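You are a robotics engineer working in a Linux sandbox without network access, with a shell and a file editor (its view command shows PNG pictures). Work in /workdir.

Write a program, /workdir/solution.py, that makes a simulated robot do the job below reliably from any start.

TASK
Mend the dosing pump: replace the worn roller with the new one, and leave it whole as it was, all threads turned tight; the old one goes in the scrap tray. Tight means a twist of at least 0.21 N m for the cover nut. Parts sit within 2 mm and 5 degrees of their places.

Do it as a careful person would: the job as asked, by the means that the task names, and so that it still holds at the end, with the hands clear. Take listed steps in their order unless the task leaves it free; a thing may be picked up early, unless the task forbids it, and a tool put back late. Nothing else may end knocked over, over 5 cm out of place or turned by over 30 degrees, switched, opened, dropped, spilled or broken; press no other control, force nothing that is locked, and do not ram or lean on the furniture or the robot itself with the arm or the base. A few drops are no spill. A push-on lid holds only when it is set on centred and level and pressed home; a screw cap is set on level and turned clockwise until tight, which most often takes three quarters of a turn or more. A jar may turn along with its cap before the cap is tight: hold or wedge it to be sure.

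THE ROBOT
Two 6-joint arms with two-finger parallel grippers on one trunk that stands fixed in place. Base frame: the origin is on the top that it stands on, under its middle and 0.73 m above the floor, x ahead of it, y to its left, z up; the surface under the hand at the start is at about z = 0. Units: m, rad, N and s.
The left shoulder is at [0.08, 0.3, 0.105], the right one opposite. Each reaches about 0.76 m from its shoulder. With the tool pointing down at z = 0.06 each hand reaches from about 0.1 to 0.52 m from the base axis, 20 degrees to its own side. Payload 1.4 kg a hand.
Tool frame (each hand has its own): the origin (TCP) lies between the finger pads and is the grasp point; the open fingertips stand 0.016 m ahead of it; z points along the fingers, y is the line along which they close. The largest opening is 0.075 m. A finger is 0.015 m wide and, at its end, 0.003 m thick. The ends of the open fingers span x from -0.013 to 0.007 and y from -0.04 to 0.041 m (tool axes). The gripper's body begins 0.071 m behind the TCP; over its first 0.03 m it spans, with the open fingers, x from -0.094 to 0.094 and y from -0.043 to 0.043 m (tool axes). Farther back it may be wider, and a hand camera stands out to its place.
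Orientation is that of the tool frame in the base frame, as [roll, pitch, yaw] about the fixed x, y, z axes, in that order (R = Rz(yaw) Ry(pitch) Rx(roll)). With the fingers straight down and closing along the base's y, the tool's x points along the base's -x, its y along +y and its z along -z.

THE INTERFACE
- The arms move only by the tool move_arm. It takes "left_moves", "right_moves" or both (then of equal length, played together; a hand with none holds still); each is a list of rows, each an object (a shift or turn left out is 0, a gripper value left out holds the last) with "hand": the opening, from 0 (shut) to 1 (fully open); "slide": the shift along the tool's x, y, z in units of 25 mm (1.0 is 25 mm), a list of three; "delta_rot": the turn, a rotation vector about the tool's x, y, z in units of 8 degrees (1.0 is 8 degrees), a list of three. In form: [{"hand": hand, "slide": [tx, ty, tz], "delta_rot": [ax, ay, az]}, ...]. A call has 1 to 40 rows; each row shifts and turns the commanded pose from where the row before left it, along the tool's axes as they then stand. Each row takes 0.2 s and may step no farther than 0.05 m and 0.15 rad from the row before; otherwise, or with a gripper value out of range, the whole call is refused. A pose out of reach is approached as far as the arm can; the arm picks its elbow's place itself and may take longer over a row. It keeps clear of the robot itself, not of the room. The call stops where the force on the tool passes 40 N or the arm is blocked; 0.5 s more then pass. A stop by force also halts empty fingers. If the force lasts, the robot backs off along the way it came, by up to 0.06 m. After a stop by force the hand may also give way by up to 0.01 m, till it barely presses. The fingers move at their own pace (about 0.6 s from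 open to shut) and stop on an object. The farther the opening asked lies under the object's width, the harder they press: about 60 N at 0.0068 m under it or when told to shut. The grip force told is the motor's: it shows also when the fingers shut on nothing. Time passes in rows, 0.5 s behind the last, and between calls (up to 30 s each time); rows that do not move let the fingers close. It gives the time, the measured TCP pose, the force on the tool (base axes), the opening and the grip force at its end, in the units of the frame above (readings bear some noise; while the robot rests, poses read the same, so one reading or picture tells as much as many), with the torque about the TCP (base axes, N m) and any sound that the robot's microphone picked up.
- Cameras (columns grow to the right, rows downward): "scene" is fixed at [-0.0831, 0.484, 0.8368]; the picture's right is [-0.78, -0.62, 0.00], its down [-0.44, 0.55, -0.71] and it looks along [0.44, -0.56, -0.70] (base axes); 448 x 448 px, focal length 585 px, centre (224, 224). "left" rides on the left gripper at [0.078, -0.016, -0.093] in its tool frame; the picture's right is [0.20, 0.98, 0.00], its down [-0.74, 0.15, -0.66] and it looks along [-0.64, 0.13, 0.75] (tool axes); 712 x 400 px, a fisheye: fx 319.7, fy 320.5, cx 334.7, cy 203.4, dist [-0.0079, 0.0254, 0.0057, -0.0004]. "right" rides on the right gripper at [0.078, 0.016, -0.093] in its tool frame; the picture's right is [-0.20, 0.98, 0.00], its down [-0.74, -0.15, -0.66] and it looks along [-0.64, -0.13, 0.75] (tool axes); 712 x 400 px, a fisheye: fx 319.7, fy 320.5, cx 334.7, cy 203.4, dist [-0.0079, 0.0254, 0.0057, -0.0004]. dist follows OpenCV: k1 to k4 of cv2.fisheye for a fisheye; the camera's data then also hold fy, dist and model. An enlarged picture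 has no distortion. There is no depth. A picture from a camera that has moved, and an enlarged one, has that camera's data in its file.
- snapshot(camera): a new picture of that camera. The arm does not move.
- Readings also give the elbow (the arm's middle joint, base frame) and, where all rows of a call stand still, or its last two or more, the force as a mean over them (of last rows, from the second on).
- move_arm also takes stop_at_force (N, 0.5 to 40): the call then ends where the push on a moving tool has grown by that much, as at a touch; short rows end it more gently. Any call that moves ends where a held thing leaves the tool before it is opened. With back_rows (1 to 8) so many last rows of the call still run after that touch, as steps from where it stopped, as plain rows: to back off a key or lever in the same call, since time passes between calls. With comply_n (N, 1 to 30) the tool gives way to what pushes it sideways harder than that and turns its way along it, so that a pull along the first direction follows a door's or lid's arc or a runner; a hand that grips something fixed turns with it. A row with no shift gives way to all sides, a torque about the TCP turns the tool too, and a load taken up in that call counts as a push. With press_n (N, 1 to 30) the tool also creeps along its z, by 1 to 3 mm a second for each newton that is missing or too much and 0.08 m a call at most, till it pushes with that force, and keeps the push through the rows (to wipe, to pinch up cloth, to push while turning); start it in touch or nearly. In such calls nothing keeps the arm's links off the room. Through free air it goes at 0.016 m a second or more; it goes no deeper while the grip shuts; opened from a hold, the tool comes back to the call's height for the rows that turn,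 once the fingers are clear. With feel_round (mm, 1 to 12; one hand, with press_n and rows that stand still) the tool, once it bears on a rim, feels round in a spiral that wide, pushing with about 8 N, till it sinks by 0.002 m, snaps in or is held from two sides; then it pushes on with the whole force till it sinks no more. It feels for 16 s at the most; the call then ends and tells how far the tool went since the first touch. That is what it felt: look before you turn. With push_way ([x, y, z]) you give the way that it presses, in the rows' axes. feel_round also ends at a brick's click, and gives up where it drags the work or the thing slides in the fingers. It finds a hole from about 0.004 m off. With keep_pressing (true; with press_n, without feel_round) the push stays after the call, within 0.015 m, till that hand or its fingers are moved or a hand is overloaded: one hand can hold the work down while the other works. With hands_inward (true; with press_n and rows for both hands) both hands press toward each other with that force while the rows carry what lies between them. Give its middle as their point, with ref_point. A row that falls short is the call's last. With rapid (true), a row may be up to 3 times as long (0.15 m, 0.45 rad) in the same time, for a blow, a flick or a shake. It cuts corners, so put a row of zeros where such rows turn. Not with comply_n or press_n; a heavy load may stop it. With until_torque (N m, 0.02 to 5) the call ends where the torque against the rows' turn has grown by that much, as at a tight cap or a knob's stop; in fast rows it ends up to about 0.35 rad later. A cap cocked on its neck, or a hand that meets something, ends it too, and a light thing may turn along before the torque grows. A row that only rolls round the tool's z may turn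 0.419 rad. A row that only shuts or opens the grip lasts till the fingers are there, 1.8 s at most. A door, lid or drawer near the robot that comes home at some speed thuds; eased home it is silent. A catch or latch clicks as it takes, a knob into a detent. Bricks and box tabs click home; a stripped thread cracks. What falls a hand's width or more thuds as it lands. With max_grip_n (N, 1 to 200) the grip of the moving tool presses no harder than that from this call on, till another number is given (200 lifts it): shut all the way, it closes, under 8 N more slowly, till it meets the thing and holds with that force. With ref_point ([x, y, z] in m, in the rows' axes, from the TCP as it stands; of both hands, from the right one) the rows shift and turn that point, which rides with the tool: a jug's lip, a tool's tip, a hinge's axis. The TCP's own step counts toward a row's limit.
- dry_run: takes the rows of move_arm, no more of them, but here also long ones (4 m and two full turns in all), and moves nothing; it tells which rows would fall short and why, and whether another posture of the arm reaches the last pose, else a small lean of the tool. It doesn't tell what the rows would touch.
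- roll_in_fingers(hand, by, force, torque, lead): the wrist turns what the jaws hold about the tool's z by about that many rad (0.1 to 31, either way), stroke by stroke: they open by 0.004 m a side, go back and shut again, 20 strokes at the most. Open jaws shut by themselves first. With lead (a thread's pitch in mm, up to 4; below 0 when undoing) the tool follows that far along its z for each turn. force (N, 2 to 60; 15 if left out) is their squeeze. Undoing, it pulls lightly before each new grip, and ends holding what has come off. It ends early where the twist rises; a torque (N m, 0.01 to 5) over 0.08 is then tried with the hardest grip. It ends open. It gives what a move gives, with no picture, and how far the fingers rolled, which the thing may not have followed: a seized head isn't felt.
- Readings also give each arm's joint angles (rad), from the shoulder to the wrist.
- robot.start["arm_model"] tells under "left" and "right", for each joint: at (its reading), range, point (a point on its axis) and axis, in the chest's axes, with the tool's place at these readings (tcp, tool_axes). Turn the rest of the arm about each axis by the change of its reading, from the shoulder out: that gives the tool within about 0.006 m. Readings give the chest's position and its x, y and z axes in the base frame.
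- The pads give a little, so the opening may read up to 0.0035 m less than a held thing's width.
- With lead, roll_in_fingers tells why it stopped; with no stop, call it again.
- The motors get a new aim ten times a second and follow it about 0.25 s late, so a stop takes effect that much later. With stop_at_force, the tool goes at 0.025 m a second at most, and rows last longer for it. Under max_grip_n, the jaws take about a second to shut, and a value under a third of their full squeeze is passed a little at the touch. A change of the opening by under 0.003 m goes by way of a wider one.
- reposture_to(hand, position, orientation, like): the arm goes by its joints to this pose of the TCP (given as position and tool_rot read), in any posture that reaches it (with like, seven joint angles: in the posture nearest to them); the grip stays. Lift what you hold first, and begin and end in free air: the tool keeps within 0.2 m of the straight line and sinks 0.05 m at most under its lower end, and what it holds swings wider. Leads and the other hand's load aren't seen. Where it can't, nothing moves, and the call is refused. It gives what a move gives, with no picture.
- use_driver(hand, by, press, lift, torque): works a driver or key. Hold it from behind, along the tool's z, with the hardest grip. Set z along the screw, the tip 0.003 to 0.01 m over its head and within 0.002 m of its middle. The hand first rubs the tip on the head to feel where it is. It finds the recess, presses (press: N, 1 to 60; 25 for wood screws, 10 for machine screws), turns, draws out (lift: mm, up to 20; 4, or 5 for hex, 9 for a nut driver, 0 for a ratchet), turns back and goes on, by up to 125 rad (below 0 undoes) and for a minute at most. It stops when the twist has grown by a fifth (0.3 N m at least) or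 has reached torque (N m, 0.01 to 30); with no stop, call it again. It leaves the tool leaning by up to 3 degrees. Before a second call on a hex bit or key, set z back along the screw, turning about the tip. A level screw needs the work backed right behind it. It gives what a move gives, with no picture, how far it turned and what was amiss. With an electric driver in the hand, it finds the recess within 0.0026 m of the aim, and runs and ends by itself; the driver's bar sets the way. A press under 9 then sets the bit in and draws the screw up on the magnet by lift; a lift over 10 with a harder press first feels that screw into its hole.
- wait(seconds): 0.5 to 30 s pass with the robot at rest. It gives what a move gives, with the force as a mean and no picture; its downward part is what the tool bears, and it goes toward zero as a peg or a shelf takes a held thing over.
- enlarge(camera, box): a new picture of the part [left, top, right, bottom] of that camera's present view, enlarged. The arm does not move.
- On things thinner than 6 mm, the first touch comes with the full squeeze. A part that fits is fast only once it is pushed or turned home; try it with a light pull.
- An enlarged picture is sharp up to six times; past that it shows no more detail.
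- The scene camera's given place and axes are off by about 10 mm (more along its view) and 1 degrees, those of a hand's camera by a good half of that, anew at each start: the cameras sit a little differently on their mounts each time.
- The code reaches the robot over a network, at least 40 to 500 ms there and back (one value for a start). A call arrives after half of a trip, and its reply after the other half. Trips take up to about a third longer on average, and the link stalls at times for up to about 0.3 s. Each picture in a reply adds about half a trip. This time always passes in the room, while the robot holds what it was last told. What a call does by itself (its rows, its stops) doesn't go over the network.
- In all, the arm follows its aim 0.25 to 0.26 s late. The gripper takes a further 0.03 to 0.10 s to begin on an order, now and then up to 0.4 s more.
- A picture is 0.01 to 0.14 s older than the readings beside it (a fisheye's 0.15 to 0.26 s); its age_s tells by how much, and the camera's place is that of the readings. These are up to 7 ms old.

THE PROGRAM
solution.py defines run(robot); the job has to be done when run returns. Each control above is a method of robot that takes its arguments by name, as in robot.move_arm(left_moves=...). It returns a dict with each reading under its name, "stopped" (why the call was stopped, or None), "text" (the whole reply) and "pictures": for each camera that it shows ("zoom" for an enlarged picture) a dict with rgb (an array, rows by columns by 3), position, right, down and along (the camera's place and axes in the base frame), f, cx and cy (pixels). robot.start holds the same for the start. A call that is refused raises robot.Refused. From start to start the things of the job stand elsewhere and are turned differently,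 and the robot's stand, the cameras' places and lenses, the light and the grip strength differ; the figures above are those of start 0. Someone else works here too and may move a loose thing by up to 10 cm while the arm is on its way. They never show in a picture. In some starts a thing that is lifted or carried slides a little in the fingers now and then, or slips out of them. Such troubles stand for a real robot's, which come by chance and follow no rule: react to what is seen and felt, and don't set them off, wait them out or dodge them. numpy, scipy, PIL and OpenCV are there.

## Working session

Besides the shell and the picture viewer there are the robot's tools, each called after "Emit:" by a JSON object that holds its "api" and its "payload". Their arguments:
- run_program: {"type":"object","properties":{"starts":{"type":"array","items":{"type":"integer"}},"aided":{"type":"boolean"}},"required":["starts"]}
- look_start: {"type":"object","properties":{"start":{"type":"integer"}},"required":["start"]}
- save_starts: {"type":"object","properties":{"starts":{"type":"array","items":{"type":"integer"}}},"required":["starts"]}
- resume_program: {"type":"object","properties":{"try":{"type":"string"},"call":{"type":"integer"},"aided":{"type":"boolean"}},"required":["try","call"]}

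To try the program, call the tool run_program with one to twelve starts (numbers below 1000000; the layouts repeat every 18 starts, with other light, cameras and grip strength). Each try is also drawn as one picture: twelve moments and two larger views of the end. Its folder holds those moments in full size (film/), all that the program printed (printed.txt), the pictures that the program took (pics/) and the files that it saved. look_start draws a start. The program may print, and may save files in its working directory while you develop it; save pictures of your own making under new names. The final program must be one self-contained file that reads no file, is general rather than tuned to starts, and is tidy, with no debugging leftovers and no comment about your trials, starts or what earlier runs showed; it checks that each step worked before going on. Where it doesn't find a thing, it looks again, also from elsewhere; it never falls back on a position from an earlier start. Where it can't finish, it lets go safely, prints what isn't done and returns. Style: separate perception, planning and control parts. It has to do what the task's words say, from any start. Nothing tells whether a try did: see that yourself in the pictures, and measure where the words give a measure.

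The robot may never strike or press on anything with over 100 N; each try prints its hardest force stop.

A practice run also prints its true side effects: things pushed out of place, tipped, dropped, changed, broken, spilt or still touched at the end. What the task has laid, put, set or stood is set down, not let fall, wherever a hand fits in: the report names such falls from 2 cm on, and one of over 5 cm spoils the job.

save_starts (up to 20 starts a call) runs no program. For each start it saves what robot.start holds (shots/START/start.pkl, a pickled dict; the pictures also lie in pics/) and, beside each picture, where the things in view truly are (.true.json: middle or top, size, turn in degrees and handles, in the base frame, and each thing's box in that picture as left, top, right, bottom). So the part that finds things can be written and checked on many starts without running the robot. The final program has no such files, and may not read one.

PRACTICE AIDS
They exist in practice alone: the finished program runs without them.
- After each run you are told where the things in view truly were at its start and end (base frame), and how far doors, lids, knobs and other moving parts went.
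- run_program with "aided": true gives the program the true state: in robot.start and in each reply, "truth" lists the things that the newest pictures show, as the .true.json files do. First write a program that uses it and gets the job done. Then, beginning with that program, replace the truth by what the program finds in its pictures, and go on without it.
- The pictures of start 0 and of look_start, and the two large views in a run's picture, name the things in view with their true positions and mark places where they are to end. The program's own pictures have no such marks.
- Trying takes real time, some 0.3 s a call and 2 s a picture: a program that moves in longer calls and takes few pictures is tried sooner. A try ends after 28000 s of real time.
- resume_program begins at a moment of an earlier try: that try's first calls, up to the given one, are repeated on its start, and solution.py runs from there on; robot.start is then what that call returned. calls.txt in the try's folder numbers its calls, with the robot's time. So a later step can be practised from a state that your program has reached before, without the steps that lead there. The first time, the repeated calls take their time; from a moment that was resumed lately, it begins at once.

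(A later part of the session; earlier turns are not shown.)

```bash
cd /workdir/dev/src; cat 60_plan.py 70_arm.py
```

```text
# ======================================================================================
# Planning
# ======================================================================================

POST_CLEARANCE = 0.007


class Setback(Exception):
    """A step did not go as planned. The beliefs are up to date, so it can be tried again."""


def hand_axes(heading, pitch):
    """The fingers point down and, by the pitch, along the heading; the camera is behind them."""
    return rot(Z * heading) @ rot(-Y * pitch) @ np.diag([-1.0, 1, -1])


def grasp_pose(kind, foot, heading, pitch):
    """The tool's pose for gripping a thing that stands at `foot`."""
    axes = hand_axes(heading, pitch)
    tips = (np.array([(FINGER_NEAR, 0, FINGER_TIP), (FINGER_FAR, 0, FINGER_TIP)]) - PAD) @ axes[2]
    return frame(foot + Z * (kind.grip - tips.min()) - axes @ PAD, axes)


def placing_pose(hold, foot, heading):
    """The tool's pose that makes its load stand upright at `foot`."""
    up = hold[:3, 2]
    side = unit(Y - up * up[1])
    axes = rot(Z * heading) @ np.array([np.cross(side, up), side, up])
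    return frame(foot - axes @ hold[:3, 3], axes)


def surface_points(kind):
    return np.vstack([solid.rim(solid.radius, height)[0] for solid in round_solids(kind)
                      for height in np.linspace(solid.bottom, solid.top, 4)])


class Planner:
    """Chooses poses and routes that the arm reaches and that keep the hand and its load off the things."""

    MARGIN = 0.012

    def __init__(self, arm, bench):
        self.arm, self.bench, self.calibration = arm, bench, arm.calibration

    @property
    def shoulder(self):
        return apply(self.calibration.base, self.arm.chain.points[0]) * [1, 1, 0]

    def azimuth(self, point):
        away = point - self.shoulder
        return np.arctan2(away[1], away[0])

    def joints(self, tool):
        seed, azimuth = self.arm.chain.home.copy(), self.azimuth(tool[:3, 3])
        seed[[0, 5]] = azimuth, wrap(azimuth - yaw_of(tool))
        return self.calibration.joints_for(tool, seed, 0.02)

    def cloud(self, opening):
        """Points on the hand and its load, in the tool's frame."""
        load = self.bench.load
        return np.vstack([hand_points(opening)] + ([apply(self.bench.hold, surface_points(load.kind))] if load else []))

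    @staticmethod
    def room(tools, cloud, bodies):
        """For each pose of the tool, the least distance from the cloud to the bodies."""
        points = np.array([apply(tool, cloud) for tool in tools])
        low, distance = points[..., 2] < 0.16, np.ones(points.shape[:2])
        if bodies:
            distance[low] = Body(bodies).distance(points[low])
        return distance.min(1)

    def climb(self, tool, height, cloud):
        """Joint angles that lift the cloud's lowest point to a height, leaning the hand outward only where need be."""
        across, lowest = rot(Z * self.azimuth(tool[:3, 3])) @ -Y, apply(tool, cloud)[:, 2].min()
        leaning = [frame(tool[:3, 3], rot(across * lean) @ tool[:3, :3]) for lean in np.radians(np.arange(0, 31, 5))]
        stops = []
        for floor in np.arange(height, lowest + 0.002, -0.02)[::-1]:
            while (q := self.joints(raised(leaning[0], floor - apply(leaning[0], cloud)[:, 2].min()))) is None:
                leaning.pop(0)
                if not leaning:
                    return None
            stops.append(q)
        return stops

    def between(self, stops):
        """Joint angles, one for each row, from stop to stop."""
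        path = []
        for here, there in zip(stops, stops[1:]):
            length = np.linalg.norm(self.arm.chain.tool(there)[:3, 3] - self.arm.chain.tool(here)[:3, 3])
            count = int(max(length / 0.025, np.abs(there - here).max() / 0.11)) + 1
            path += [*np.linspace(here, there, count + 1)[1:]]
        return path

    def route(self, goal, opening):
        """The lowest way to the goal that keeps clear of the things, or None."""
        start, end = self.arm.tool, self.joints(goal)
        if end is None:
            return None
        cloud, bodies = self.cloud(max(opening, self.arm.gap)), self.bench.bodies(self.bench.load)
        ends = self.room([start, goal], cloud, bodies)
        for height in [0.0] * bool(apart(start, goal) < 0.03) + [0.07, 0.105, 0.14, 0.165]:
            up, down = self.climb(start, height, cloud), self.climb(goal, height, cloud)
            if up is None or down is None:
                continue
            # The arm trails its command, so it waits at the corners.
            path = self.between([self.arm.q, *up, *up[-1:] * 2, *down[-1:] * 2, *down[::-1], end])
            tools = [self.calibration.tool(q) for q in path]
            gone = np.array([[apart(tool, pose) for pose in (start, goal)] for tool in tools])
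            need = np.minimum((np.minimum(ends, 0.005) - 0.003 + 0.3 * gone).min(1), self.MARGIN)
            if (self.room(tools, cloud, bodies) >= need).all():
                return path
        return None

    def choose(self, options, gaps, hover=0.0, target=None):
        """The cheapest of the (cost, pose) options, counting a tight fit as a cost, and the way to above it.

        The way ends `hover` above the pose, or higher if the fingers have little room there.
        """
        options = [(cost, pose) for cost, pose in options if self.joints(pose) is not None]
        if not options:
            raise Setback("the place is out of reach")
        cloud, bodies = np.vstack([hand_points(gap) for gap in gaps]), self.bench.bodies(target)
        rooms = np.array([self.room([raised(pose, hover * k) for k in (0, 0.4, 1)], cloud, bodies).min()
                          for _, pose in options])
        headroom = self.bench.ground.headroom(np.array([apply(pose, cloud[cloud[:, 2] < -0.05]) for _, pose in options]))
        costs = [cost for cost, _ in options] + 1000 * np.maximum(0.008 - rooms, 0) + 200 * np.maximum(0.02 - headroom.min(1), 0)
        for k in np.argsort(costs):
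            pose = options[k][1]
            if rooms[k] < 0.001 or apply(pose, cloud)[:, 2].min() < 0.001:
                continue
            stops = [raised(pose, hover + extra) for extra in np.arange(0, 0.04, 0.005)]
            path = self.route(stops[np.argmax(self.room(stops, cloud, bodies) > 0.007)], max(gaps))
            if path and self.arm.reaches(path + [self.joints(raised(pose, -0.005 * bool(hover)))]):
                return pose, path
        raise Setback("there is no clear way for the hand")

    def headings(self, point, anchor, step):
        """Headings for the hand at a point that lie a whole number of steps from the anchor, with their costs."""
        azimuth = self.azimuth(point)
        turns = wrap(anchor - azimuth + np.arange(0, 2 * np.pi - 1e-6, step or np.pi / 12))
        return [(4 * abs(turn), azimuth + turn) for turn in turns if abs(turn) < 2.0]

    def grasp(self, thing, pitches):
        """A pose for gripping a thing, and the way to above it."""
        kind, foot = thing.kind, thing.pose[:3, 3]
        top = max(kind.post if thing.seated else 0.0, foot[2] + kind.height)
        hover = max(top + 0.008 - foot[2] - kind.grip, 0.0 if thing.seated else 0.03)
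        # In line with a pin, the fingers stand between the disc's pins, or on either side of the shaft.
        options = [(cost + 2 * rank, grasp_pose(kind, foot, heading, np.radians(pitch)))
                   for rank, pitch in enumerate(pitches)
                   for cost, heading in self.headings(foot, yaw_of(thing.pose), kind.period / 2)]
        if thing.seated:
            options = [(cost, pose) for cost, pose in options
                       if self.joints(raised(pose, kind.post + POST_CLEARANCE - foot[2])) is not None]
        return self.choose(options, kind.gaps, hover, thing)

    def stroke(self):
        """The pitch and the headings, in the order that undoes it, for the longest stroke round the nut."""
        seat = self.bench.nut.seat[:3, 3]
        for half, pitch in product(np.radians([100, 80, 60, 40]), np.radians([0, 5, 10, 15])):
            headings = self.azimuth(seat) + np.linspace(-half, half, int(half / 0.06))
            poses = [grasp_pose(NUT, seat + 0.011 * Z, heading, pitch) for heading in headings]
            if all(self.joints(pose) is not None for pose in [*poses, raised(poses[0], 0.01), raised(poses[-1], 0.01)]):
                return pitch, headings
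        raise Setback("the nut is out of reach")

    def placing(self, places, hover):
        """A pose that stands the load at one of the (cost, pose) places, and the way to above it."""
        kind, hold = self.bench.load.kind, self.bench.hold
        turn, options = yaw_of(placing_pose(hold, np.zeros(3), 0.0) @ hold), []
        for cost, place in places:
            anchor = yaw_of(place) - turn
            options += [(cost + extra + 3 * (kind is COVER and abs(wrap(heading - anchor)) > 0.01),
                         placing_pose(hold, place[:3, 3], heading))
                        for extra, heading in self.headings(place[:3, 3], anchor, kind.period)]
        return self.choose(options, kind.gaps, hover, self.bench.load)

    def parking_places(self):
        """Clear places for the load on the table, handy for the arm and away from the other things."""
        kind, points = self.bench.load.kind, TABLE[::5, ::5].reshape(-1, 3)
        reach = np.linalg.norm(points - self.shoulder, axis=1)
        bodies = Body(self.bench.bodies(self.bench.load))
        gap = np.min([bodies.distance(points + Z * height) for height in (0.002, 0.015)], axis=0) - kind.radius
        clear = on_table(self.bench.ground.clearance(), points) - kind.radius
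        costs = (20 * np.linalg.norm(points - self.bench.pump[:3, 3], axis=1) + 150 * np.maximum(0.06 - gap, 0)
                 + 150 * np.maximum(0.04 - clear, 0) + 150 * np.maximum(np.abs(reach - 0.3) - 0.05, 0))
        costs[(gap < 0.015) | (clear < 0.008)] = np.inf
        places, turn = [], yaw_of(self.arm.tool @ self.bench.hold) - yaw_of(self.arm.tool)
        for k in np.argsort(costs):
            if len(places) == 5 or costs[k] == np.inf:
                break
            if all(np.linalg.norm(points[k] - other[:3, 3]) > 0.035 for _, other in places):
                places.append((costs[k], level(points[k], self.azimuth(points[k]) + turn)))
        return places

    def tray_places(self):
        """Places on the tray's floor, the middle first."""
        return [(0.8 * (abs(x) + abs(y)), self.bench.tray.pose @ frame((0.015 * x, 0.025 * y, TRAY_FLOOR)))
                for x in (-1, 0, 1) for y in (-1, 0, 1)]

    def pump_views(self):
        """Poses that show the pump from different sides."""
        middle = self.bench.pump[:3, 3]
        for turn, pitch, back, height in ((0, 20, 0.1, 0.18), (-55, 20, 0.08, 0.17), (35, 18, 0.08, 0.17), (0, 15, 0.04, 0.16)):
            heading = self.azimuth(middle) + np.radians(turn)
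            yield frame(middle + Z * height - back * rot(Z * heading) @ X, hand_axes(heading, np.radians(pitch)))

    def resting(self):
        """The way to a pose high over the table, on the arm's own side."""
        options = [(abs(azimuth), frame(self.shoulder + rot(Z * azimuth) @ (0.24, 0, 0.17), hand_axes(azimuth, 0.3)))
                   for azimuth in np.radians([0, -15, 15])]
        return self.choose(options, [self.arm.gap])[1]

    def overlook(self, points, interest):
        """The way to a pose high over the table that shows the most of the points of interest from near by."""
        options, bodies = [], self.bench.bodies(self.bench.load)
        for reach, azimuth, spin in product((0.2, 0.27, 0.34), np.radians([-10, 15, 40, 65]), np.radians([-70, 0, 70])):
            pose = frame(self.shoulder + rot(Z * azimuth) @ (reach, 0, 0.185),
                         hand_axes(azimuth, np.radians(18)) @ rot(-Z * spin))
            camera = self.arm.camera_at(pose)
            nearness = np.minimum(0.25 / np.linalg.norm(points - camera.eye, axis=1), 1) ** 2
            options.append((-100 * (interest * nearness)[camera.shows(points, bodies)].sum() / interest.sum(), pose))
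        return self.choose(options, [max(self.arm.opening, self.arm.gap)], target=self.bench.load)[1]


# ======================================================================================
# Control
# ======================================================================================


class Arm:
    """Moves one arm by true poses of its tool, allowing for the joints' friction, and takes its pictures."""

    FRICTION_LAG = np.array([0.004, 0.009, 0.011, 0.009, 0.006, 0.007])
    FULL_OPENING = 0.075

    def __init__(self, robot, side):
        self.robot, self.side = robot, side
        self.chain = Chain(robot.start, side)
        self.lens = robot.start["pictures"][side]
        self.q, self.opening, self.calibration = self.chain.home, self.FULL_OPENING, None
        self.read(robot.start)
        self.calibration = Calibration(self.chain, inv(self.reading) @ camera_pose(self.lens))
        self.forget_command()

    def read(self, reply):
        side, before = self.side, self.q
        self.stopped = reply.get("stopped") or ("out of reach" if "out of reach" in reply["text"] else None)
        self.reading = frame(reply[side + "_position"], Rotation.from_euler("xyz", reply[side + "_tool_rot"]).as_matrix())
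        joints = np.array(reply[side + "_joint angles"])[Chain.USED]
        solved = self.chain.solve(self.reading, joints, -0.15)
        self.q = joints if solved is None else (joints + solved) / 2
        self.gap, self.torque = reply[side + "_finger_gap"], np.array(reply[side + "_wrist_torque"])
        if self.calibration:
            self.calibration.moved(before, self.q)

    def forget_command(self):
        """After a stop, the command lies where the arm is."""
        self.command, self.aim = self.reading, self.q.copy()
        self.way, self.trim = np.zeros(6), np.zeros(6)

    @property
    def tool(self):
        return self.calibration.tool(self.q)

    def rows(self, aims, longest=(0.045, 0.14)):
        """The rows that take the command through these joint angles."""
        rows, command = [], self.command
        for aim in aims:
            step = difference(self.chain.tool(aim), command)
            pieces = int(max(np.linalg.norm(step[:3]) / longest[0], np.linalg.norm(step[3:]) / longest[1])) + 1
            for _ in range(pieces):
                axes = command[:3, :3].T
                rows.append({"hand": self.opening / self.FULL_OPENING,
                             "slide": (axes @ step[:3] / pieces / 0.025).tolist(),
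                             "delta_rot": (axes @ step[3:] / pieces / np.radians(8)).tolist()})
                command = nudged(command, step / pieces)
        return rows

    def reaches(self, path):
        """Asks the robot whether the path keeps clear of its own body."""
        if any(q is None for q in path):
            return False
        rows = self.rows(path[::-(len(path) // 30 + 1)][::-1], (1.0, 1.0))
        return "short" not in self.robot.dry_run(**{self.side + "_moves": rows})["text"]

    def send(self, aims):
        """Commands these joint angles in turn; tells whether the arm got through them unstopped."""
        rows = self.rows(aims)
        self.command, self.aim = self.chain.tool(aims[-1]), aims[-1]
        for first in range(0, len(rows), 40):
            try:
                self.read(self.robot.move_arm(**{self.side + "_moves": rows[first:first + 40]}))
            except self.robot.Refused as refusal:
                self.stopped = str(refusal)
            if self.stopped:
                self.forget_command()
                return False
        return True

    def move(self, path, free=True):
        """Goes along joint angles, leading each joint by its friction. In free air it learns what is left over."""
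        aims, before = [], self.q
        for q in path:
            self.way = np.clip(self.way + (q - before) / 0.002, -1, 1)
            aims.append(np.clip(q + self.trim + self.way * self.FRICTION_LAG, self.chain.low + 0.002, self.chain.high - 0.002))
            before = q
        done = self.send(aims + aims[-1:])
        if done and free:
            self.trim = np.clip(self.trim + 0.4 * (path[-1] - self.q), -0.03, 0.03)
        return done

    def follow(self, poses, stride=0.02, free=True):
        """Goes along straight lines through the poses; `stride` is the way for one row."""
        path, q, last = [], self.q, self.tool
        for pose in poses:
            step = difference(pose, last)
            count = int(max(np.linalg.norm(step[:3]) / stride, np.linalg.norm(step[3:]) / 0.135)) + 1
            for k in range(1, count + 1):
                q = self.calibration.joints_for(nudged(last, step * k / count), q, 0.005)
                if q is None:
                    self.stopped = "out of reach"
                    return False
                path.append(q)
            last = pose
        return self.move(path, free)

    def settle(self, pose, point, within):
        """Works the tool onto a pose nearby, till the given point of it is there; gives what is left."""
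        for tries_left in range(5, -1, -1):
            miss = np.linalg.norm((apply(pose, point) - apply(self.tool, point)) * [1, 1, 0.5])
            if miss < within or not tries_left or not self.follow([pose]):
                return miss

    def ease_off(self):
        """Takes the command back to where the arm is, so that it no longer pushes."""
        self.follow([self.tool], free=False)

    def set_opening(self, opening):
        self.opening = opening
        return self.send([self.aim] * 2)

    def steady_torque(self):
        self.read(self.robot.wait(seconds=1.0))
        return self.torque

    def camera_at(self, tool):
        """The middle of the camera's view from a pose of the tool."""
        mount, half = self.calibration.mount, np.full(2, len(self.lens["rgb"]) / 2)
        return Camera(tool @ mount, self.lens["f"], half, 2 * half, [Body(finger_solids(self.gap), inv(mount))])

    def picture(self, point=None, radius=0.1):
        """An enlarged picture round a point, or of the middle of the camera's view."""
        camera = self.camera_at(self.tool)
        rows, columns = np.shape(self.lens["rgb"])[:2]
        middle, half = np.array([self.lens["cx"], rows / 2]), rows / 2
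        if point is not None:
            local = apply(inv(camera.pose), point)
            off_axis = np.arctan2(np.hypot(*local[:2]), local[2])
            middle = [self.lens["cx"], self.lens["cy"]] + self.lens["f"] * off_axis * unit(local[:2])
            half = np.clip(self.lens["f"] * np.arctan2(radius, np.linalg.norm(local)), 55, rows / 2)
        middle = np.clip(middle, half, np.array([columns, rows]) - half)
        box = [int(round(v)) for v in (*(middle - half), *(middle + half))]
        zoom = self.robot.enlarge(camera=self.side, box=box)["pictures"]["zoom"]
        return View(zoom, camera.pose, self.q, camera.riders)
```

```bash
cd /workdir/dev/src; cat 80_skills.py 90_job.py
```

```text
class Hand:
    """The skills of the working hand. Each looks before it touches, and checks what came of it."""

    TWIST = 0.45  # N m as read, of which up to 0.15 is the wrist's friction

    def __init__(self, arm, bench):
        self.arm, self.bench, self.eyes, self.planner = arm, bench, Eyes(arm, bench), Planner(arm, bench)

    # ----- moving

    def check(self):
        arm, load = self.arm, self.bench.load
        if load and arm.gap < load.kind.width - 0.006:
            self.let_go().forget()
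            arm.ease_off()
            arm.set_opening(load.kind.gaps[1])
            raise Setback(f"the {load.kind.name} slipped out of the fingers")
        if arm.stopped:
            raise Setback(f"the arm stopped: {arm.stopped}")

    def travel(self, path):
        self.arm.move(path)
        self.check()

    def glide(self, *poses, free=True):
        self.arm.follow(poses, 0.006, free)
        self.check()

    def settle(self, pose, point=PAD, within=0.001):
        miss = self.arm.settle(pose, point, within)
        self.check()
        if miss > 0.004:
            self.arm.trim[:] = 0
            raise Setback("something holds the hand off its place")

    @property
    def load_pose(self):
        return self.arm.tool @ self.bench.hold

    def let_go(self):
        """Notes that the load is no longer in the hand."""
        load, self.bench.load = self.bench.load, None
        load.pose = levelled(self.load_pose)
        return load

    def rise(self):
        """Goes straight up, clear of the things; a part that is still on its post stays there."""
        arm, load = self.arm, self.bench.load
        if load and load.seated:
            arm.ease_off()
            self.bench.load = None
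            arm.set_opening(load.kind.gaps[1])
        over_pump = self.bench.pump is not None and apart(arm.tool, self.bench.pump) < 0.06
        stops = self.planner.climb(arm.tool, SHAFT_TOP + 0.01 if over_pump else 0.07, self.planner.cloud(arm.gap))
        if stops:
            arm.move(self.planner.between([arm.q, *stops]), free=False)

    # ----- looking round

    def views(self, place, height, width):
        """Pictures from one overlook after another, the surroundings of a place first."""
        points = TABLE[::8, ::8].reshape(-1, 3)
        interest = np.exp(-(np.linalg.norm((points - place)[:, :2], axis=1) / width) ** 2) + 1e-3
        points = points + height * Z
        if not self.bench.load:
            self.arm.opening = Arm.FULL_OPENING
        for _ in range(8):
            self.travel(self.planner.overlook(points, interest))
            view = self.eyes.look()
            yield view
            interest[view.shows(points, self.bench.bodies())] *= 0.1

    def take_in(self, view):
        """Learns all that a wide view tells of the pump, the table and the things that are missing."""
        self.eyes.see_pump(view)
        for thing in self.bench.things:
            if thing.pose is None and thing is not self.bench.load and (thing.seat is not None or thing is not self.bench.worn):
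                if thing.last_place is None or not self.eyes.find_on_post(view, thing):
                    self.eyes.find(view, thing)
        self.eyes.see_ground(view)

    def search(self, thing):
        if thing.pose is not None:
            return
        place = self.bench.pump[:3, 3] if thing.last_place is None else thing.last_place
        for count, view in enumerate(self.views(place, thing.kind.patch[0], 0.2 if thing.last_place is None else 0.1)):
            self.take_in(view)
            if thing.pose is not None:
                return
            if count == 4:
                thing.missed_at.clear()
        raise Setback(f"the {thing.kind.name} was not found")

    # ----- taking

    def reach_for(self, thing, pitches):
        """Brings the open fingers round a thing, measuring it afresh from above and from between them."""
        self.search(thing)
        pose, path = self.planner.grasp(thing, pitches)
        self.arm.opening = thing.kind.gaps[1]
        self.travel(path)
        hover = self.arm.tool[2, 3] - pose[2, 3]
        for height in (hover, 0.0):
            before = thing.pose
            if not self.eyes.see_again(thing) or apart(before, thing.pose) > 0.015:
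                raise Setback(f"the {thing.kind.name} is not where it was")
            pose = thing.pose @ inv(before) @ pose
            self.settle(raised(pose, height), within=0.0025 if height else 0.001)
            if height:
                self.glide(pose)

    def shut(self, thing):
        arm, kind = self.arm, thing.kind
        arm.set_opening(0.0)
        if not -0.005 < arm.gap - kind.width < 0.002:
            arm.set_opening(max(arm.gap, kind.gaps[1]))
            thing.forget()
            raise Setback(f"the fingers missed the {kind.name}")
        self.bench.load, self.bench.hold = thing, inv(arm.tool) @ thing.pose
        self.bench.hold[1, 3] = 0.0

    def lift(self):
        """Draws the load straight up, clear of its post or the table."""
        load = self.bench.load
        height = load.kind.post + POST_CLEARANCE if load.seated else load.pose[2, 3] + 0.025
        load.seated = False
        self.glide(raised(self.arm.tool, height - self.load_pose[2, 3]), free=False)
        self.measure_load()

    def measure_load(self, near_pump=False):
        kind = self.bench.load.kind
        middle = apply(self.load_pose, Z * kind.height / 2)
        view = self.eyes.look(middle - 0.015 * Z * near_pump, kind.radius + (0.045 if near_pump else 0.025))
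        if near_pump:
            self.eyes.see_pump(view)
        return self.eyes.see_load(view)

    def pick_up(self, thing):
        if self.bench.load is not thing:
            self.reach_for(thing, thing.kind.pitches)
            self.shut(thing)
            self.lift()

    # ----- putting

    def press(self, pose, depth):
        """Aims the load `depth` below a pose; tells how far above that pose it has come to rest."""
        self.glide(raised(pose, -depth) @ inv(self.bench.hold), free=False)
        return self.load_pose[2, 3] - pose[2, 3]

    def release(self, top):
        """Eases off, opens, and lifts the fingertips over this height."""
        arm = self.arm
        arm.ease_off()
        load = self.let_go()
        arm.set_opening(load.kind.gaps[1])
        self.glide(raised(arm.tool, top + 0.008 - load.pose[2, 3] - load.kind.grip))

    def go_over(self, places, hover):
        """Carries the load to above one of the places; gives the pose that it is to have there."""
        pose, path = self.planner.placing(places, hover)
        self.travel(path)
        return levelled(pose @ self.bench.hold)

    def set_down(self, place):
        """Lowers the load till it stands, lets go, and looks at it."""
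        load = self.bench.load
        self.measure_load()
        self.glide(raised(place, 0.008) @ inv(self.bench.hold))
        for depth in (0.004, 0.008, 0.012):
            if self.press(place, depth) > 0.0025 - depth:
                break
        self.release(place[2, 3] + load.kind.height + 0.015)
        load.pose = frame(np.r_[load.pose[:2, 3], place[2, 3]], load.pose[:3, :3])
        return self.eyes.see_again(load)

    def line_up(self, pose, within):
        """Looks at the load and the pump together, and works the load onto a pose."""
        self.measure_load(near_pump=True)
        self.settle(pose @ inv(self.bench.hold), self.bench.hold[:3, 3], within)

    def thread_on(self):
        """Lowers the load over its post, ledge by ledge; gives the pose of its seat."""
        load, kind = self.bench.load, self.bench.load.kind
        seat = self.go_over([(0, load.seat)], kind.post + POST_CLEARANCE - kind.seat)
        self.line_up(raised(seat, self.load_pose[2, 3] - kind.seat), 0.0015)
        for ledge in kind.ledges:
            pose = raised(seat, ledge - kind.seat)
            for shift in ((0, 0), (0, 0), (1, 0), (-1, 0), (0, 1), (0, -1)):
                aim = frame(rot(Z * yaw_of(self.arm.tool)) @ (*shift, 0) * 0.0015) @ pose
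                self.glide(raised(aim, 0.004) @ inv(self.bench.hold), free=ledge == kind.post)
                self.line_up(raised(aim, 0.003), 0.001)
                if self.press(aim, 0.008) < -0.004:
                    break
            else:
                raise Setback(f"the {kind.name} does not go on")
        return seat

    def fit(self):
        """Lowers the load as far down its post as it goes by itself, lets go, and looks at it."""
        load = self.bench.load
        pose = raised(self.thread_on(), load.kind.rest)
        self.press(pose, 0.004)
        self.release(load.kind.post)
        load.pose, load.seated = pose, True
        if not self.eyes.see_seated(load):
            raise Setback(f"the {load.kind.name} is not seen on its post")

    # ----- the nut

    def swing(self, pitch, headings, bias=0.0, free=True):
        """Turns the hand round the nut through the headings, aimed `bias` above its grip."""
        foot = self.bench.nut.pose[:3, 3] + bias * Z
        return self.arm.follow([grasp_pose(NUT, foot, heading, pitch) for heading in headings], free=free)

    def regrip(self, pitch, headings):
        """Opens, swings back through the headings, and shuts on the nut."""
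        nut = self.bench.nut
        if self.bench.load:
            self.bench.load = None
            self.swing(pitch, headings[:1], free=False)
            self.arm.set_opening(NUT.gaps[1])
        self.swing(pitch, headings[1:])
        self.check()
        self.settle(grasp_pose(NUT, nut.pose[:3, 3], headings[-1], pitch), within=0.0015)
        self.shut(nut)

    def strokes(self, way):
        """Grips the nut for one stroke after another, and gives each stroke's pitch and headings."""
        nut = self.bench.nut
        pitch, headings = self.planner.stroke()
        headings = headings[::way]
        self.reach_for(nut, [np.degrees(pitch)])
        for _ in range(int(2.5 * THREAD_LENGTH / THREAD_LEAD * 2 * np.pi / np.ptp(headings))):
            now = np.abs(wrap(headings - yaw_of(self.arm.tool))).argmin()
            self.regrip(pitch, np.r_[yaw_of(self.arm.tool), headings[now::-1]])
            height = nut.lift + way * THREAD_LEAD * np.ptp(headings) / (2 * np.pi)
            nut.pose = raised(nut.seat, np.clip(height, 0.0, THREAD_LENGTH))
            yield pitch, headings

    def unscrew(self):
        """Undoes the nut stroke by stroke, pulling lightly, till it comes up with the hand."""
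        for pitch, headings in self.strokes(1):
            self.swing(pitch, headings, 0.0025, free=False)
            self.check()
            before = self.arm.tool[2, 3]
            self.swing(pitch, headings[-1:], 0.009, free=False)
            self.check()
            if self.arm.tool[2, 3] - before > 0.0035:
                return self.lift()
        raise Setback("the nut does not come off")

    def screw(self):
        """Turns the nut down in short steps till it stays tight under a steady twist; gives that twist."""
        arm = self.arm
        for pitch, headings in self.strokes(-1):
            ahead, snug = headings[1:], True
            while len(ahead):
                step, ahead = np.split(ahead, [1 if snug else 3])
                self.swing(pitch, step, -0.001, free=False)
                self.check()
                snug = arm.torque[2] > 0.45 * self.TWIST
                if snug and (twist := arm.steady_torque()[2]) > self.TWIST:
                    self.release(NUT.seat + NUT.height)
                    return twist
        raise Setback("the nut does not come tight")


# ======================================================================================
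# The job
# ======================================================================================


class Repair:
    """The steps of the repair. Each can be begun again after a setback."""

    TRIES, SEATED = 6, 0.003

    def __init__(self, robot):
        self.arm, self.bench = Arm(robot, "right"), Bench()
        self.hand = Hand(self.arm, self.bench)
        self.eyes, self.planner = self.hand.eyes, self.hand.planner

    def find_pump(self):
        hand, arm = self.hand, self.arm
        arm.follow([frame(arm.tool[:3, 3] + (-0.13, 0, 0.02), hand_axes(0, 0.25))])
        fingers_seen = self.eyes.see_fingers()
        for view in hand.views(np.array([0.3, -0.1, 0.0]), 0.06, 0.12):
            if self.eyes.find_pump(view):
                hand.take_in(view)
                break
        else:
            raise Setback("the pump was not found")
        if not (fingers_seen or self.eyes.see_fingers()):
            raise Setback("the hand's camera does not show the fingers")

    def survey(self):
        hand, bench = self.hand, self.bench
        for pose in self.planner.pump_views():
            path = self.planner.route(pose, self.arm.opening)
            if path:
                hand.travel(path)
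                hand.take_in(self.eyes.look())
        hand.search(bench.roller)
        hand.search(bench.tray)

    def park(self, thing):
        """Puts the load down on a clear part of the table."""
        hand = self.hand
        hand.pick_up(thing)
        hand.set_down(hand.go_over(self.planner.parking_places(), 0.03))

    def take_off_nut(self):
        if self.bench.nut.seated:
            self.hand.unscrew()
        self.take_off(self.bench.nut)

    def take_off(self, thing):
        if thing.seated or self.bench.load is thing:
            self.park(thing)
        self.hand.search(thing)
        if thing.seated:
            raise Setback(f"the {thing.kind.name} is still on its post")

    def study(self, see, what):
        """Looks into the pump from one side after another till `see` has what it needs."""
        for pose in reversed(list(self.planner.pump_views())):
            path = self.planner.route(pose, self.arm.opening)
            if path:
                self.hand.travel(path)
                view = self.eyes.look(apply(self.bench.pump, 0.07 * Z), 0.075)
                if self.eyes.see_pump(view) and see(view):
                    return
        raise Setback(f"{what} could not be made out")

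    def take_off_disc(self):
        if self.bench.rotor is None:
            self.study(self.eyes.see_rotor, "the rotor's pins")
        self.take_off(self.bench.disc)

    def see_tray(self):
        tray = self.bench.tray
        tray.forget()
        if not self.eyes.find(self.eyes.look(), tray):
            self.hand.search(tray)

    def scrap_worn_roller(self):
        hand, worn, tray = self.hand, self.bench.worn, self.bench.tray
        if worn.seat is None:
            self.study(self.eyes.see_rollers, "the worn roller")
        hand.pick_up(worn)
        hand.search(tray)
        hand.go_over(self.planner.tray_places(), 0.07)
        self.see_tray()
        hand.set_down(hand.go_over(self.planner.tray_places(), 0.035))
        hand.rise()
        self.see_tray()
        place = worn.last_place if worn.pose is None else worn.pose[:3, 3]
        if (np.abs(apply(inv(tray.pose), place)[:2]) > TRAY_HALF - WORN_ROLLER.radius).any():
            raise Setback("the worn roller is not in the scrap tray")

    def put_on(self, thing):
        hand = self.hand
        hand.search(thing)
        if not thing.seated or thing.lift > thing.kind.rest + self.SEATED:
            hand.pick_up(thing)
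            hand.fit()
        if thing.lift > thing.kind.rest + self.SEATED:
            raise Setback(f"the {thing.kind.name} is not down on its seat")

    def tighten_nut(self):
        nut = self.bench.nut
        self.put_on(nut)
        twist = self.hand.screw()
        nut.pose = nut.seat
        if not self.eyes.see_seated(nut):
            raise Setback("the nut is not seen on the cover")
        if nut.lift > self.SEATED:
            self.hand.unscrew()
            raise Setback("the nut came tight before it was down")
        print(f"The cover nut is down and held a twist of {twist:.2f} N m.")

    def withdraw(self):
        """Sets down what the hand still holds, and takes the hand clear of the pump."""
        if self.bench.load:
            self.park(self.bench.load)
        self.hand.travel(self.planner.resting())

    def attempt(self, step):
        for _ in range(self.TRIES):
            try:
                step()
                return True
            except Setback as setback:
                print(f"Setback: {setback}.")
                self.hand.rise()
        return False

    def carry_out(self):
        bench = self.bench
        steps = [("find the pump", self.find_pump),
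                 ("find the new roller and the scrap tray", self.survey),
                 ("take off the cover nut", self.take_off_nut),
                 ("take off the cover", lambda: self.take_off(bench.cover)),
                 ("take off the rotor disc", self.take_off_disc),
                 ("put the worn roller in the scrap tray", self.scrap_worn_roller),
                 ("put on the new roller", lambda: self.put_on(bench.roller)),
                 ("put back the rotor disc", lambda: self.put_on(bench.disc)),
                 ("put back the cover", lambda: self.put_on(bench.cover)),
                 ("put back and tighten the cover nut", self.tighten_nut)]
        while steps and self.attempt(steps[0][1]):
            steps.pop(0)
        undone = [name for name, _ in steps] + ["take the hand clear"] * (not self.attempt(self.withdraw))
        print("Not done: " + "; ".join(undone) + "." if undone else "The pump is mended.")


def run(robot):
    Repair(robot).carry_out()
```

```bash
cd /workdir/dev; cat build.py devtools.py trace.py full.py replay.py lib.py sub.py rec.py
```

```text
import sys,glob
parts=sorted(glob.glob('/workdir/dev/src/*.py'))
extra=sys.argv[1:]
src=''.join(open(p).read() for p in parts)
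for e in extra: src+='\n'+open(e).read()
open('/workdir/solution.py','w').write(src)
compile(src,'s','exec')


# ---------------------------------------------------------------- development only
import pickle, sys, os
np.set_printoptions(precision=4, suppress=True, linewidth=200)
def load_calls(path):
    out = []
    with open(path, 'rb') as f:
        while True:
            try: name, kw, r = pickle.load(f)
            except EOFError: return out
            out.append((name, kw, r))
def decoded(r):
    r = dict(r)
    r['pictures'] = {c: {**p, 'rgb': cv2.imdecode(p['rgb'], cv2.IMREAD_UNCHANGED)} for c, p in r.get('pictures', {}).items()}
    return r
class Recorder:
    """records calls; with replay=(run dir, n) the first n calls come from that run's record"""
    def __init__(s, robot, replay=None):
        s.robot, s.Refused, s.calls = robot, robot.Refused if robot else RuntimeError, []
        s.old = load_calls('/workdir/runs/%s/calls.pkl' % replay[0])[:replay[1] + 1] if replay else []
        s.start = decoded(s.old[0][2]) if s.old else robot.start
        s.file = open('calls.pkl', 'wb'); s.keep('start', {}, s.start); s.last = s.start
    def keep(s, name, kw, r):
        r = dict(r)
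        r['pictures'] = {c: {**p, 'rgb': cv2.imencode('.png', np.asarray(p['rgb']))[1]} for c, p in r.get('pictures', {}).items()}
        pickle.dump((name, kw, r), s.file); s.file.flush()
    def __getattr__(s, name):
        def call(**kw):
            n = len(s.calls) + 1
            if n < len(s.old):
                assert s.old[n][0] == name, ('replay differs', n, s.old[n][0], name)
                r = decoded(s.old[n][2])
            elif s.robot is None: raise SystemExit('end of record')
            else: r = getattr(s.robot, name)(**kw)
            s.keep(name, kw, r); s.calls.append(name); s.last = r; return r
        return call
LOG = None
def log(*a):
    global LOG
    if LOG is None: LOG = open('log.txt', 'w')
    print(*a, file=LOG, flush=True)
def mm(v): return (np.asarray(v) * 1e3).round(1)
def dg(v): return np.degrees(v).round(1)
COUNT = [0]
def overlay(view, bodies, tag, others=(), solid=True):
    im = np.ascontiguousarray(view.rgb).copy()
    for b, col in zip(bodies, [(0, 255, 0), (255, 0, 255), (0, 255, 255), (255, 255, 0)] * 3):
        for p in outline(view, b, others, solid)[1]: cv2.circle(im, (int(p[0] * 16), int(p[1] * 16)), 16, col, -1, cv2.LINE_AA, 4)
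    COUNT[0] += 1; os.makedirs('ov', exist_ok=True)
    cv2.imwrite(f'ov/{COUNT[0]:03d}_{tag}.jpg', im[..., ::-1], [cv2.IMWRITE_JPEG_QUALITY, 88])
def truth(r, name): return [t for t in r.get('truth', []) if t['name'] == name]
def tr(r, name): return [(mm(t['centre']), t.get('yaw'), t.get('tilt')) for t in truth(r, name)]
import functools, time
DEPTH = [0]
JOB = [None]
def true_of(kind):
    """newest true pose of a kind (base frame), from whatever replies have shown it"""
    return TRUE.get(kind.name)
TRUE = {}
def note_truth(r):
    for t in r.get('truth', []):
        n = {'pump cover': 'cover', 'roller': 'new roller'}.get(t['name'], t['name'])
        if n == 'new roller' and t.get('tilt', 0) == 0 and abs(t['centre'][2] - .061) < .0005 and 'pump' in TRUE and t['centre'][0] > TRUE['pump'][0]: continue
        if 'centre' in t: TRUE[n] = t
        if n == 'cover nut' and 'pump' not in TRUE: TRUE['pump'] = np.array(t['centre']) * [1, 1, 0]
def in_pump(pose, kind):
    b = JOB[0].bench
    return apply(inv(b.pump) @ pose, Z * kind.height / 2)
def versus(thing, pose=None):
    pose = thing.pose if pose is None else pose
    t = true_of(thing.kind)
    if pose is None: return 'unknown' + (' true %s tilt %s' % (mm(t['centre'] - TRUE['pump']), t.get('tilt')) if t and 'pump' in TRUE else '')
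    s = 'at %s yaw %s tilt %s' % (mm(in_pump(pose, thing.kind)), dg(yaw_of(inv(JOB[0].bench.pump) @ pose)), dg(tilt_of(pose)))
    if t and 'pump' in TRUE: s += ' | err %s true yaw %s tilt %s' % (mm(in_pump(pose, thing.kind) - (t['centre'] - TRUE['pump'])), t.get('yaw'), t.get('tilt'))
    return s
def say(*a):
    r = JOB[0].arm.robot
    log('%4d' % len(r.calls), ' ' * DEPTH[0] + ' '.join(str(x) for x in a))
def traced(cls, name, after=None, enter=False):
    f = getattr(cls, name)
    @functools.wraps(f)
    def g(self, *a, **k):
        tag = name + ''.join(' ' + x.kind.name for x in a if isinstance(x, Thing))
        if enter: say('>', tag); DEPTH[0] += 1
        try: r = f(self, *a, **k)
        except Setback as e:
            if enter: say('!', e)
            raise
        finally:
            if enter: DEPTH[0] -= 1
        if after: say(tag, after(self, r, *a, **k))
        return r
    setattr(cls, name, g)
LASTFIT = [None, None]
def install(job):
    JOB[0] = job; b = job.bench; arm = job.arm; g = globals()
    read0 = Arm.read
    def read(self, reply):
        read0(self, reply); note_truth(reply); self.force = reply['right_wrist_force']
        x = [l for l in reply['text'].split('\n') if not l.startswith(('left_', 'right_', 't:', 'chest', 'right joints', 'truth'))]
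        if x or self.stopped: say('   reply:', self.stopped, x)
    Arm.read = read; note_truth(arm.robot.start)
    pic0 = Arm.picture
    def picture(self, *a, **k):
        v = pic0(self, *a, **k); note_truth(self.robot.last); LASTFIT[0] = v; LASTFIT[1] = []; v.call = len(self.robot.calls); return v
    Arm.picture = picture
    align0 = g['align']
    def align(view, body, spread, others=(), solid=True):
        f = align0(view, body, spread, others, solid); LASTFIT[1].append((f, body, others)); return f
    g['align'] = align
    def fitinfo(tag, draw=True):
        F = [x for x in LASTFIT[1] if x[0]]; v = LASTFIT[0]; LASTFIT[1] = []
        if not F: COUNT[0] = v.call - 1; draw and overlay(v, [], tag); return 'no fit'
        f, body, others = max(F, key=lambda x: x[0].score); d = difference(f.pose, body.pose)
        if draw: COUNT[0] = v.call - 1; overlay(v, [body.moved(f.pose)], tag, others)
        return 'score %.2f n %d moved %s %s' % (f.score, f.count, mm(d[:3]), dg(d[3:]))
    def state(): return 'F %s T %s gap %s' % (arm.force, arm.torque, mm(arm.gap))
    for n in ('reach_for', 'lift', 'set_down', 'thread_on', 'fit', 'unscrew', 'search', 'go_over', 'release', 'screw', 'rise'):
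        if hasattr(Hand, n): traced(Hand, n, enter=True)
    traced(Eyes, 'see_fingers', lambda s, r: '%s %s' % (r, fitinfo('fingers', False)))
    traced(Eyes, 'find_pump', lambda s, r, v: '%s %s' % (r, fitinfo('findpump')))
    traced(Eyes, 'see_pump', lambda s, r, *a: '%s %s' % (r, fitinfo('pump', not r)))
    traced(Eyes, 'see_rotor', lambda s, r, *a: '%s %s %s' % (r and dg(b.rotor), fitinfo('rotor'), versus(b.disc)))
    traced(Eyes, 'see_rollers', lambda s, r, *a: '%s %s %s' % (r, fitinfo('rollers'), r and versus(b.worn)))
    traced(Eyes, 'find', lambda s, r, v, t: '%s %s' % (fitinfo('find', r), versus(t)))
    traced(Eyes, 'see_again', lambda s, r, t: '%s %s %s' % (r, '' if t.seated else fitinfo('again'), versus(t)))
    traced(Eyes, 'see_seated', lambda s, r, t: '%s %s' % (r and mm(t.lift), fitinfo('seated')))
    traced(Eyes, 'find_on_post', lambda s, r, v, t: '%s %s %s' % (r, fitinfo('post', r), versus(t)))
    traced(Arm, 'steady_torque', lambda s, r: r)
    traced(Eyes, 'see_load', lambda s, r, *a: '%s %s %s' % (r, fitinfo('load'), versus(b.load)))
    traced(Hand, 'press', lambda s, r, pose, depth: 'z %s depth %s -> %s off %s %s %s' % (mm(pose[2, 3]), mm(depth), mm(r), mm((s.load_pose - pose)[:2, 3]), state(), versus(b.load, s.load_pose)))
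    traced(Hand, 'settle', lambda s, r, pose, point=PAD, within=0: 'miss %s %s head %s' % (mm(apply(arm.tool, point) - apply(pose, point)), dg(difference(arm.tool, pose)[3:]), dg(yaw_of(pose))))
    traced(Hand, 'shut', lambda s, r, t, *a: '%s pitch %s' % (state(), dg(np.pi - tilt_of(arm.tool))))
    traced(Hand, 'swing', lambda s, r, pitch, hs, bias=0, *a, **k: 'bias %s miss %s head %s %s %s' % (mm(bias), mm(apply(arm.tool, PAD) - apply(grasp_pose(NUT, b.nut.pose[:3, 3], hs[-1], pitch), PAD)), dg(yaw_of(arm.tool)), dg(wrap(yaw_of(arm.tool) - hs[-1])), state()))
REPLAY = None
def run(robot):
    robot = Recorder(robot, REPLAY); job = Repair(robot); install(job)
    attempt = Repair.attempt; n = [0]
    def logged(self, step):
        say('STEP', n[0], round(time.process_time())); n[0] += 1
        return attempt(self, step)
    Repair.attempt = logged
    import builtins
    globals()['print'] = lambda *a, **k: builtins.print(*a, **k) if k else (say('PRINT', *a), builtins.print(len(robot.calls), *a))
    job.carry_out()
exec(open('/workdir/dev/lib.py').read()); os.chdir('/tmp/w')
import json, time
sys.path.insert(0,'/workdir/dev'); from mont import mont
def layout(s):
    T = {}
    for f in glob.glob(f'/workdir/shots/{s % 18}/pics/*.true.json'):
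        j = json.load(open(f))
        for t in (j if isinstance(j, list) else j.get('things', j)):
            if t['name'] == 'roller' and t['centre'][2] > .03: continue
            T[t['name']] = t
    if 'scrap' in T: T['scrap tray'] = {'centre': T['scrap']['top'], 'yaw': T['scrap']['yaw']}
    return T
def views(run):
    """yields (call number, hand, view) for each picture of a run, with the arm's state fed from the record"""
    C = load_calls(f'/workdir/runs/{run}/calls.pkl')
    class R: start = decoded(C[0][2])
    a = Arm(R, 'right'); h = Hand(a, Bench())
    for n, (name, kw, r) in enumerate(C):
        if name == 'move_arm': a.read(r)
        if name == 'enlarge':
            R.enlarge = staticmethod(lambda **k: decoded(r)); yield n, h, kw
import glob, os
os.makedirs('/tmp/w', exist_ok=True)
for _p in sorted(glob.glob('/workdir/dev/src/*.py')) + ['/workdir/dev/devtools.py']:
    exec(compile(open(_p).read(), _p, 'exec'))
def sub(path, old, new):
    path='/workdir/dev/src/'+path
    s=open(path).read(); assert s.count(old)==1,(path,old,s.count(old)); open(path,'w').write(s.replace(old,new))
def between(path, a, b, new):
    path='/workdir/dev/src/'+path
    s=open(path).read(); assert s.count(a)==1,(path,a,s.count(a)); i=s.index(a); j=s.index(b,i+1) if b else len(s)
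    open(path,'w').write(s[:i]+new+s[j:])
import pickle, cv2, numpy as np, sys
def load_calls(run):
    out = []
    with open('/workdir/runs/%s/calls.pkl' % run, 'rb') as f:
        while True:
            try: out.append(pickle.load(f))
            except EOFError: return out
def extra(r): return [l for l in r['text'].split('\n') if not l.startswith(('left_', 'right_', 't:', 'chest', 'right joints'))]
if __name__ == '__main__':
    C = load_calls(sys.argv[1])
    for i in range(int(sys.argv[2]), min(len(C), int(sys.argv[3]) + 1)):
        n, kw, r = C[i]
        print(i, n, {k: (len(v) if k.endswith('moves') else v) for k, v in kw.items()}, r.get('t'), r.get('right_position'), r.get('right_tool_rot'), 'F', r.get('right_wrist_force'), r.get('right_wrist_torque'), r.get('right_finger_gap'), extra(r) if n != 'enlarge' else '')
```

```bash
cd /workdir/runs; ls -d 021*; cut -c1-220 021_start35/log.txt | awk '$1>=265 && $1<=330' | grep -v "see_pump.*True\|stops so far"
```

```text
021_start30
021_start31
021_start32
021_start33
021_start34
021_start35
021_start36
021_start37
021_start38
021_start39
021_start40
021_start41
 265   settle miss [-0.5 -0.1  0.4] [-0.  0.  0.] head 62.7
 266   press z 81.0 depth 8.0 -> -8.1 off [-0.6 -0.4] F [2.0, 1.5, 0.7] T [-0.14  0.06  0.01] gap 18.0 at [-0.7 -0.3 81.8] yaw 60.0 tilt 0.0 | err [-0.7 -0.3 -0.2] true yaw -90.0 tilt 0
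 267  press z 73.0 depth 4.0 -> -0.5 off [-0.7 -0.3] F [1.8, 2.7, 6.3] T [-0.16  0.14  0.01] gap 18.0 at [-0.7 -0.3 81.4] yaw 60.0 tilt 0.0 | err [-0.7 -0.3 -0.6] true yaw -90.0 tilt 0
 267  > release
 271  see_seated rotor disc 0.0 score 0.92 n 162 moved [-0.3 -0.4 -0.4] [-0.1  0.1 -0.1]
 271 STEP 8 31
 271 > search cover
 271 > reach_for cover
 271  > search cover
 274  see_again cover True score 0.76 n 180 moved [ 0.3 -1.2 -0. ] [-0.6 -0.2 -0. ] at [  -5.9 -191.2   30.8] yaw -33.6 tilt 0.0 | err [-1.9 -3.2 -1.2] true yaw -124.0 tilt 0
 275  settle miss [-0.4 -0.1  1. ] [ 0.4 -0.1  0. ] head 13.4
 277  see_again cover True score 0.78 n 177 moved [-0.5  1.7 -0.2] [-0.6 -0.1  0. ] at [  -6.3 -189.5   30.6] yaw -33.6 tilt 0.0 | err [-2.3 -1.5 -1.4] true yaw -124.0 tilt 0
 280  settle miss [ 0.  -0.9 -0.2] [ 0.1  0.1 -0.3] head 13.4
 281 shut cover F [1.7, -0.6, 0.9] T [0.05 0.06 0.03] gap 27.0 pitch 19.9
 281 > lift
 283  see_load True score 0.71 n 155 moved [ 0.2 -0.8  0.3] [-0.6 -0.2  0. ] at [  -6.6 -189.3   55.8] yaw -33.3 tilt 0.8 | err [-1.6 -1.3 -1.2] true yaw -124.0 tilt 0
 283 > fit
 283  > thread_on
 283   > go_over
 285       reply: stopped in row 8 (right hand): the held thing left the tool; the commanded pose is now the measured one ['stopped in row 8 (right hand): the held thing left the tool; the commanded pose is now the measu
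 287    ! the cover slipped out of the fingers
 287   ! the cover slipped out of the fingers
 287  ! the cover slipped out of the fingers
 287 PRINT Setback: the cover slipped out of the fingers.
 287 > rise
 287 > search cover
 290  find_on_post cover False no fit unknown true [  -8. -163.   32.] tilt 0
 290  find cover score 0.75 n 185 moved [8.1 1.2 0.5] [-0.4  0.1  0. ] at [  -8.7 -164.2   32.5] yaw -1.9 tilt 0.0 | err [-0.7 -1.2  0.5] true yaw -124.0 tilt 0
 290 > reach_for cover
 290  > search cover
 293  see_again cover True score 0.78 n 180 moved [-0.9 -0.3 -1.5] [-0.6 -0.3 -0. ] at [  -9.6 -164.5   31. ] yaw -1.9 tilt 0.0 | err [-1.6 -1.5 -1. ] true yaw -124.0 tilt 0
 295  settle miss [-0.3 -0.9  0.8] [-0.1  0.1 -0. ] head 15.0
 297  see_again cover True score 0.84 n 190 moved [-0.3  0.3 -0.3] [-0.5 -0.2  0. ] at [  -9.8 -164.1   30.8] yaw -1.9 tilt 0.0 | err [-1.8 -1.1 -1.2] true yaw -124.0 tilt 0
 297  settle miss [-0.1  0.8 -1.1] [-0.2  0.1  0.2] head 15.0
 298 shut cover F [-1.6, -0.2, 1.7] T [-0.01 -0.03  0.03] gap 27.0 pitch 19.7
 298 > lift
 300  see_load True score 0.75 n 161 moved [ 0.  -0.3  0.2] [-0.4 -0.2  0. ] at [ -11.2 -162.9   55.4] yaw -1.7 tilt 0.7 | err [-2.2 -0.9 -0.6] true yaw -124.0 tilt 1
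 300 > fit
 300  > thread_on
 300   > go_over
 303   see_load True score 0.74 n 159 moved [ 0.2  0.  -0. ] [-0.1 -0.1  0. ] at [ -3.2   2.3 152.3] yaw -0.0 tilt 1.3 | err [-0.2  0.3  0.3] true yaw -122.0 tilt 2
 306   settle miss [-0.7  0.4  0.6] [ 0.  -0.1  0.1] head 17.2
 308   see_load True score 0.68 n 146 moved [ 0.1  0.1 -0.1] [ 0.2  0.  -0. ] at [ -0.3   0.9 107.9] yaw 0.1 tilt 0.2 | err [-0.3 -0.1 -0.1] true yaw -122.0 tilt 1
 309   settle miss [ 0.1  0.5 -0.1] [-0.1  0.2  0. ] head 17.2
 310   press z 72.0 depth 8.0 -> -8.5 off [ 0.3 -1.4] F [3.6, 4.0, 1.1] T [0.01 0.06 0.  ] gap 27.0 at [ 0.4 -1.2 95.5] yaw -0.1 tilt 0.4 | err [-0.6 -0.2 -0.5] true yaw -122.0 tilt 1
 312   see_load True score 0.76 n 155 moved [-0.1  0.1 -0. ] [0.  0.1 0. ] at [ 0.7 -1.1 93. ] yaw -0.1 tilt 0.3 | err [-0.3 -0.1  0. ] true yaw -122.0 tilt 1
 314   settle miss [ 0.7 -0.7  0.1] [-0.1  0.1 -0.1] head 17.2
 315   press z 57.0 depth 8.0 -> -6.3 off [-0.5  0.1] F [3.6, 1.9, 0.7] T [-0.07  0.09 -0.01] gap 27.0 at [-0.5  0.1 82.7] yaw -0.1 tilt 0.2 | err [-0.5  0.1  0.7] true yaw -122.0 tilt 1
 316  press z 45.0 depth 4.0 -> -0.0 off [-0.   0.8] F [1.7, 1.8, 4.7] T [ 0.   -0.01  0.01] gap 27.0 at [-0.1  0.7 77. ] yaw -0.0 tilt 0.2 | err [-0.1  0.7 -0. ] true yaw -122.0 tilt 0
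 316  > release
 320  see_seated cover 0.3 score 0.84 n 186 moved [-0.1  0.7  0.3] [ 0.1 -0.3  0. ]
 320 STEP 9 38
 320 > search cover nut
 320 > reach_for cover nut
 320  > search cover nut
 323  see_again cover nut True score 0.75 n 91 moved [-0.6 -0.2  0.8] [ 0.8 -0.1  0. ] at [-149.2   47.8   11.9] yaw 104.5 tilt 0.0 | err [-2.2  2.8  3.9] true yaw -80.0 tilt 0
 323  settle miss [ 2.2  0.  -0.8] [ 0.6 -0.7  0.1] head 61.5
 325  see_again cover nut True score 0.81 n 98 moved [-0.5  0.3 -0.4] [ 0.3 -0.1  0. ] at [-149.7   48.    11.4] yaw 104.5 tilt 0.0 | err [-2.7  3.   3.4] true yaw -80.0 tilt 0
 326  settle miss [ 0.1 -0.5 -0.4] [-0.4  0.1 -0.1] head 61.5
 327 shut cover nut F [-0.7, -2.8, 0.8] T [-0.02 -0.09 -0.03] gap 26.7 pitch 0.4
 327 > lift
 329  see_load True score 0.88 n 71 moved [ 0.8  1.  -1. ] [ 1.5 -1.   0. ] at [-148.1   50.7   34.2] yaw 104.3 tilt 1.7 | err [-2.1  2.7  3.2] true yaw -81.0 tilt 0
 329 > fit
 329  > thread_on
 329   > go_over
```

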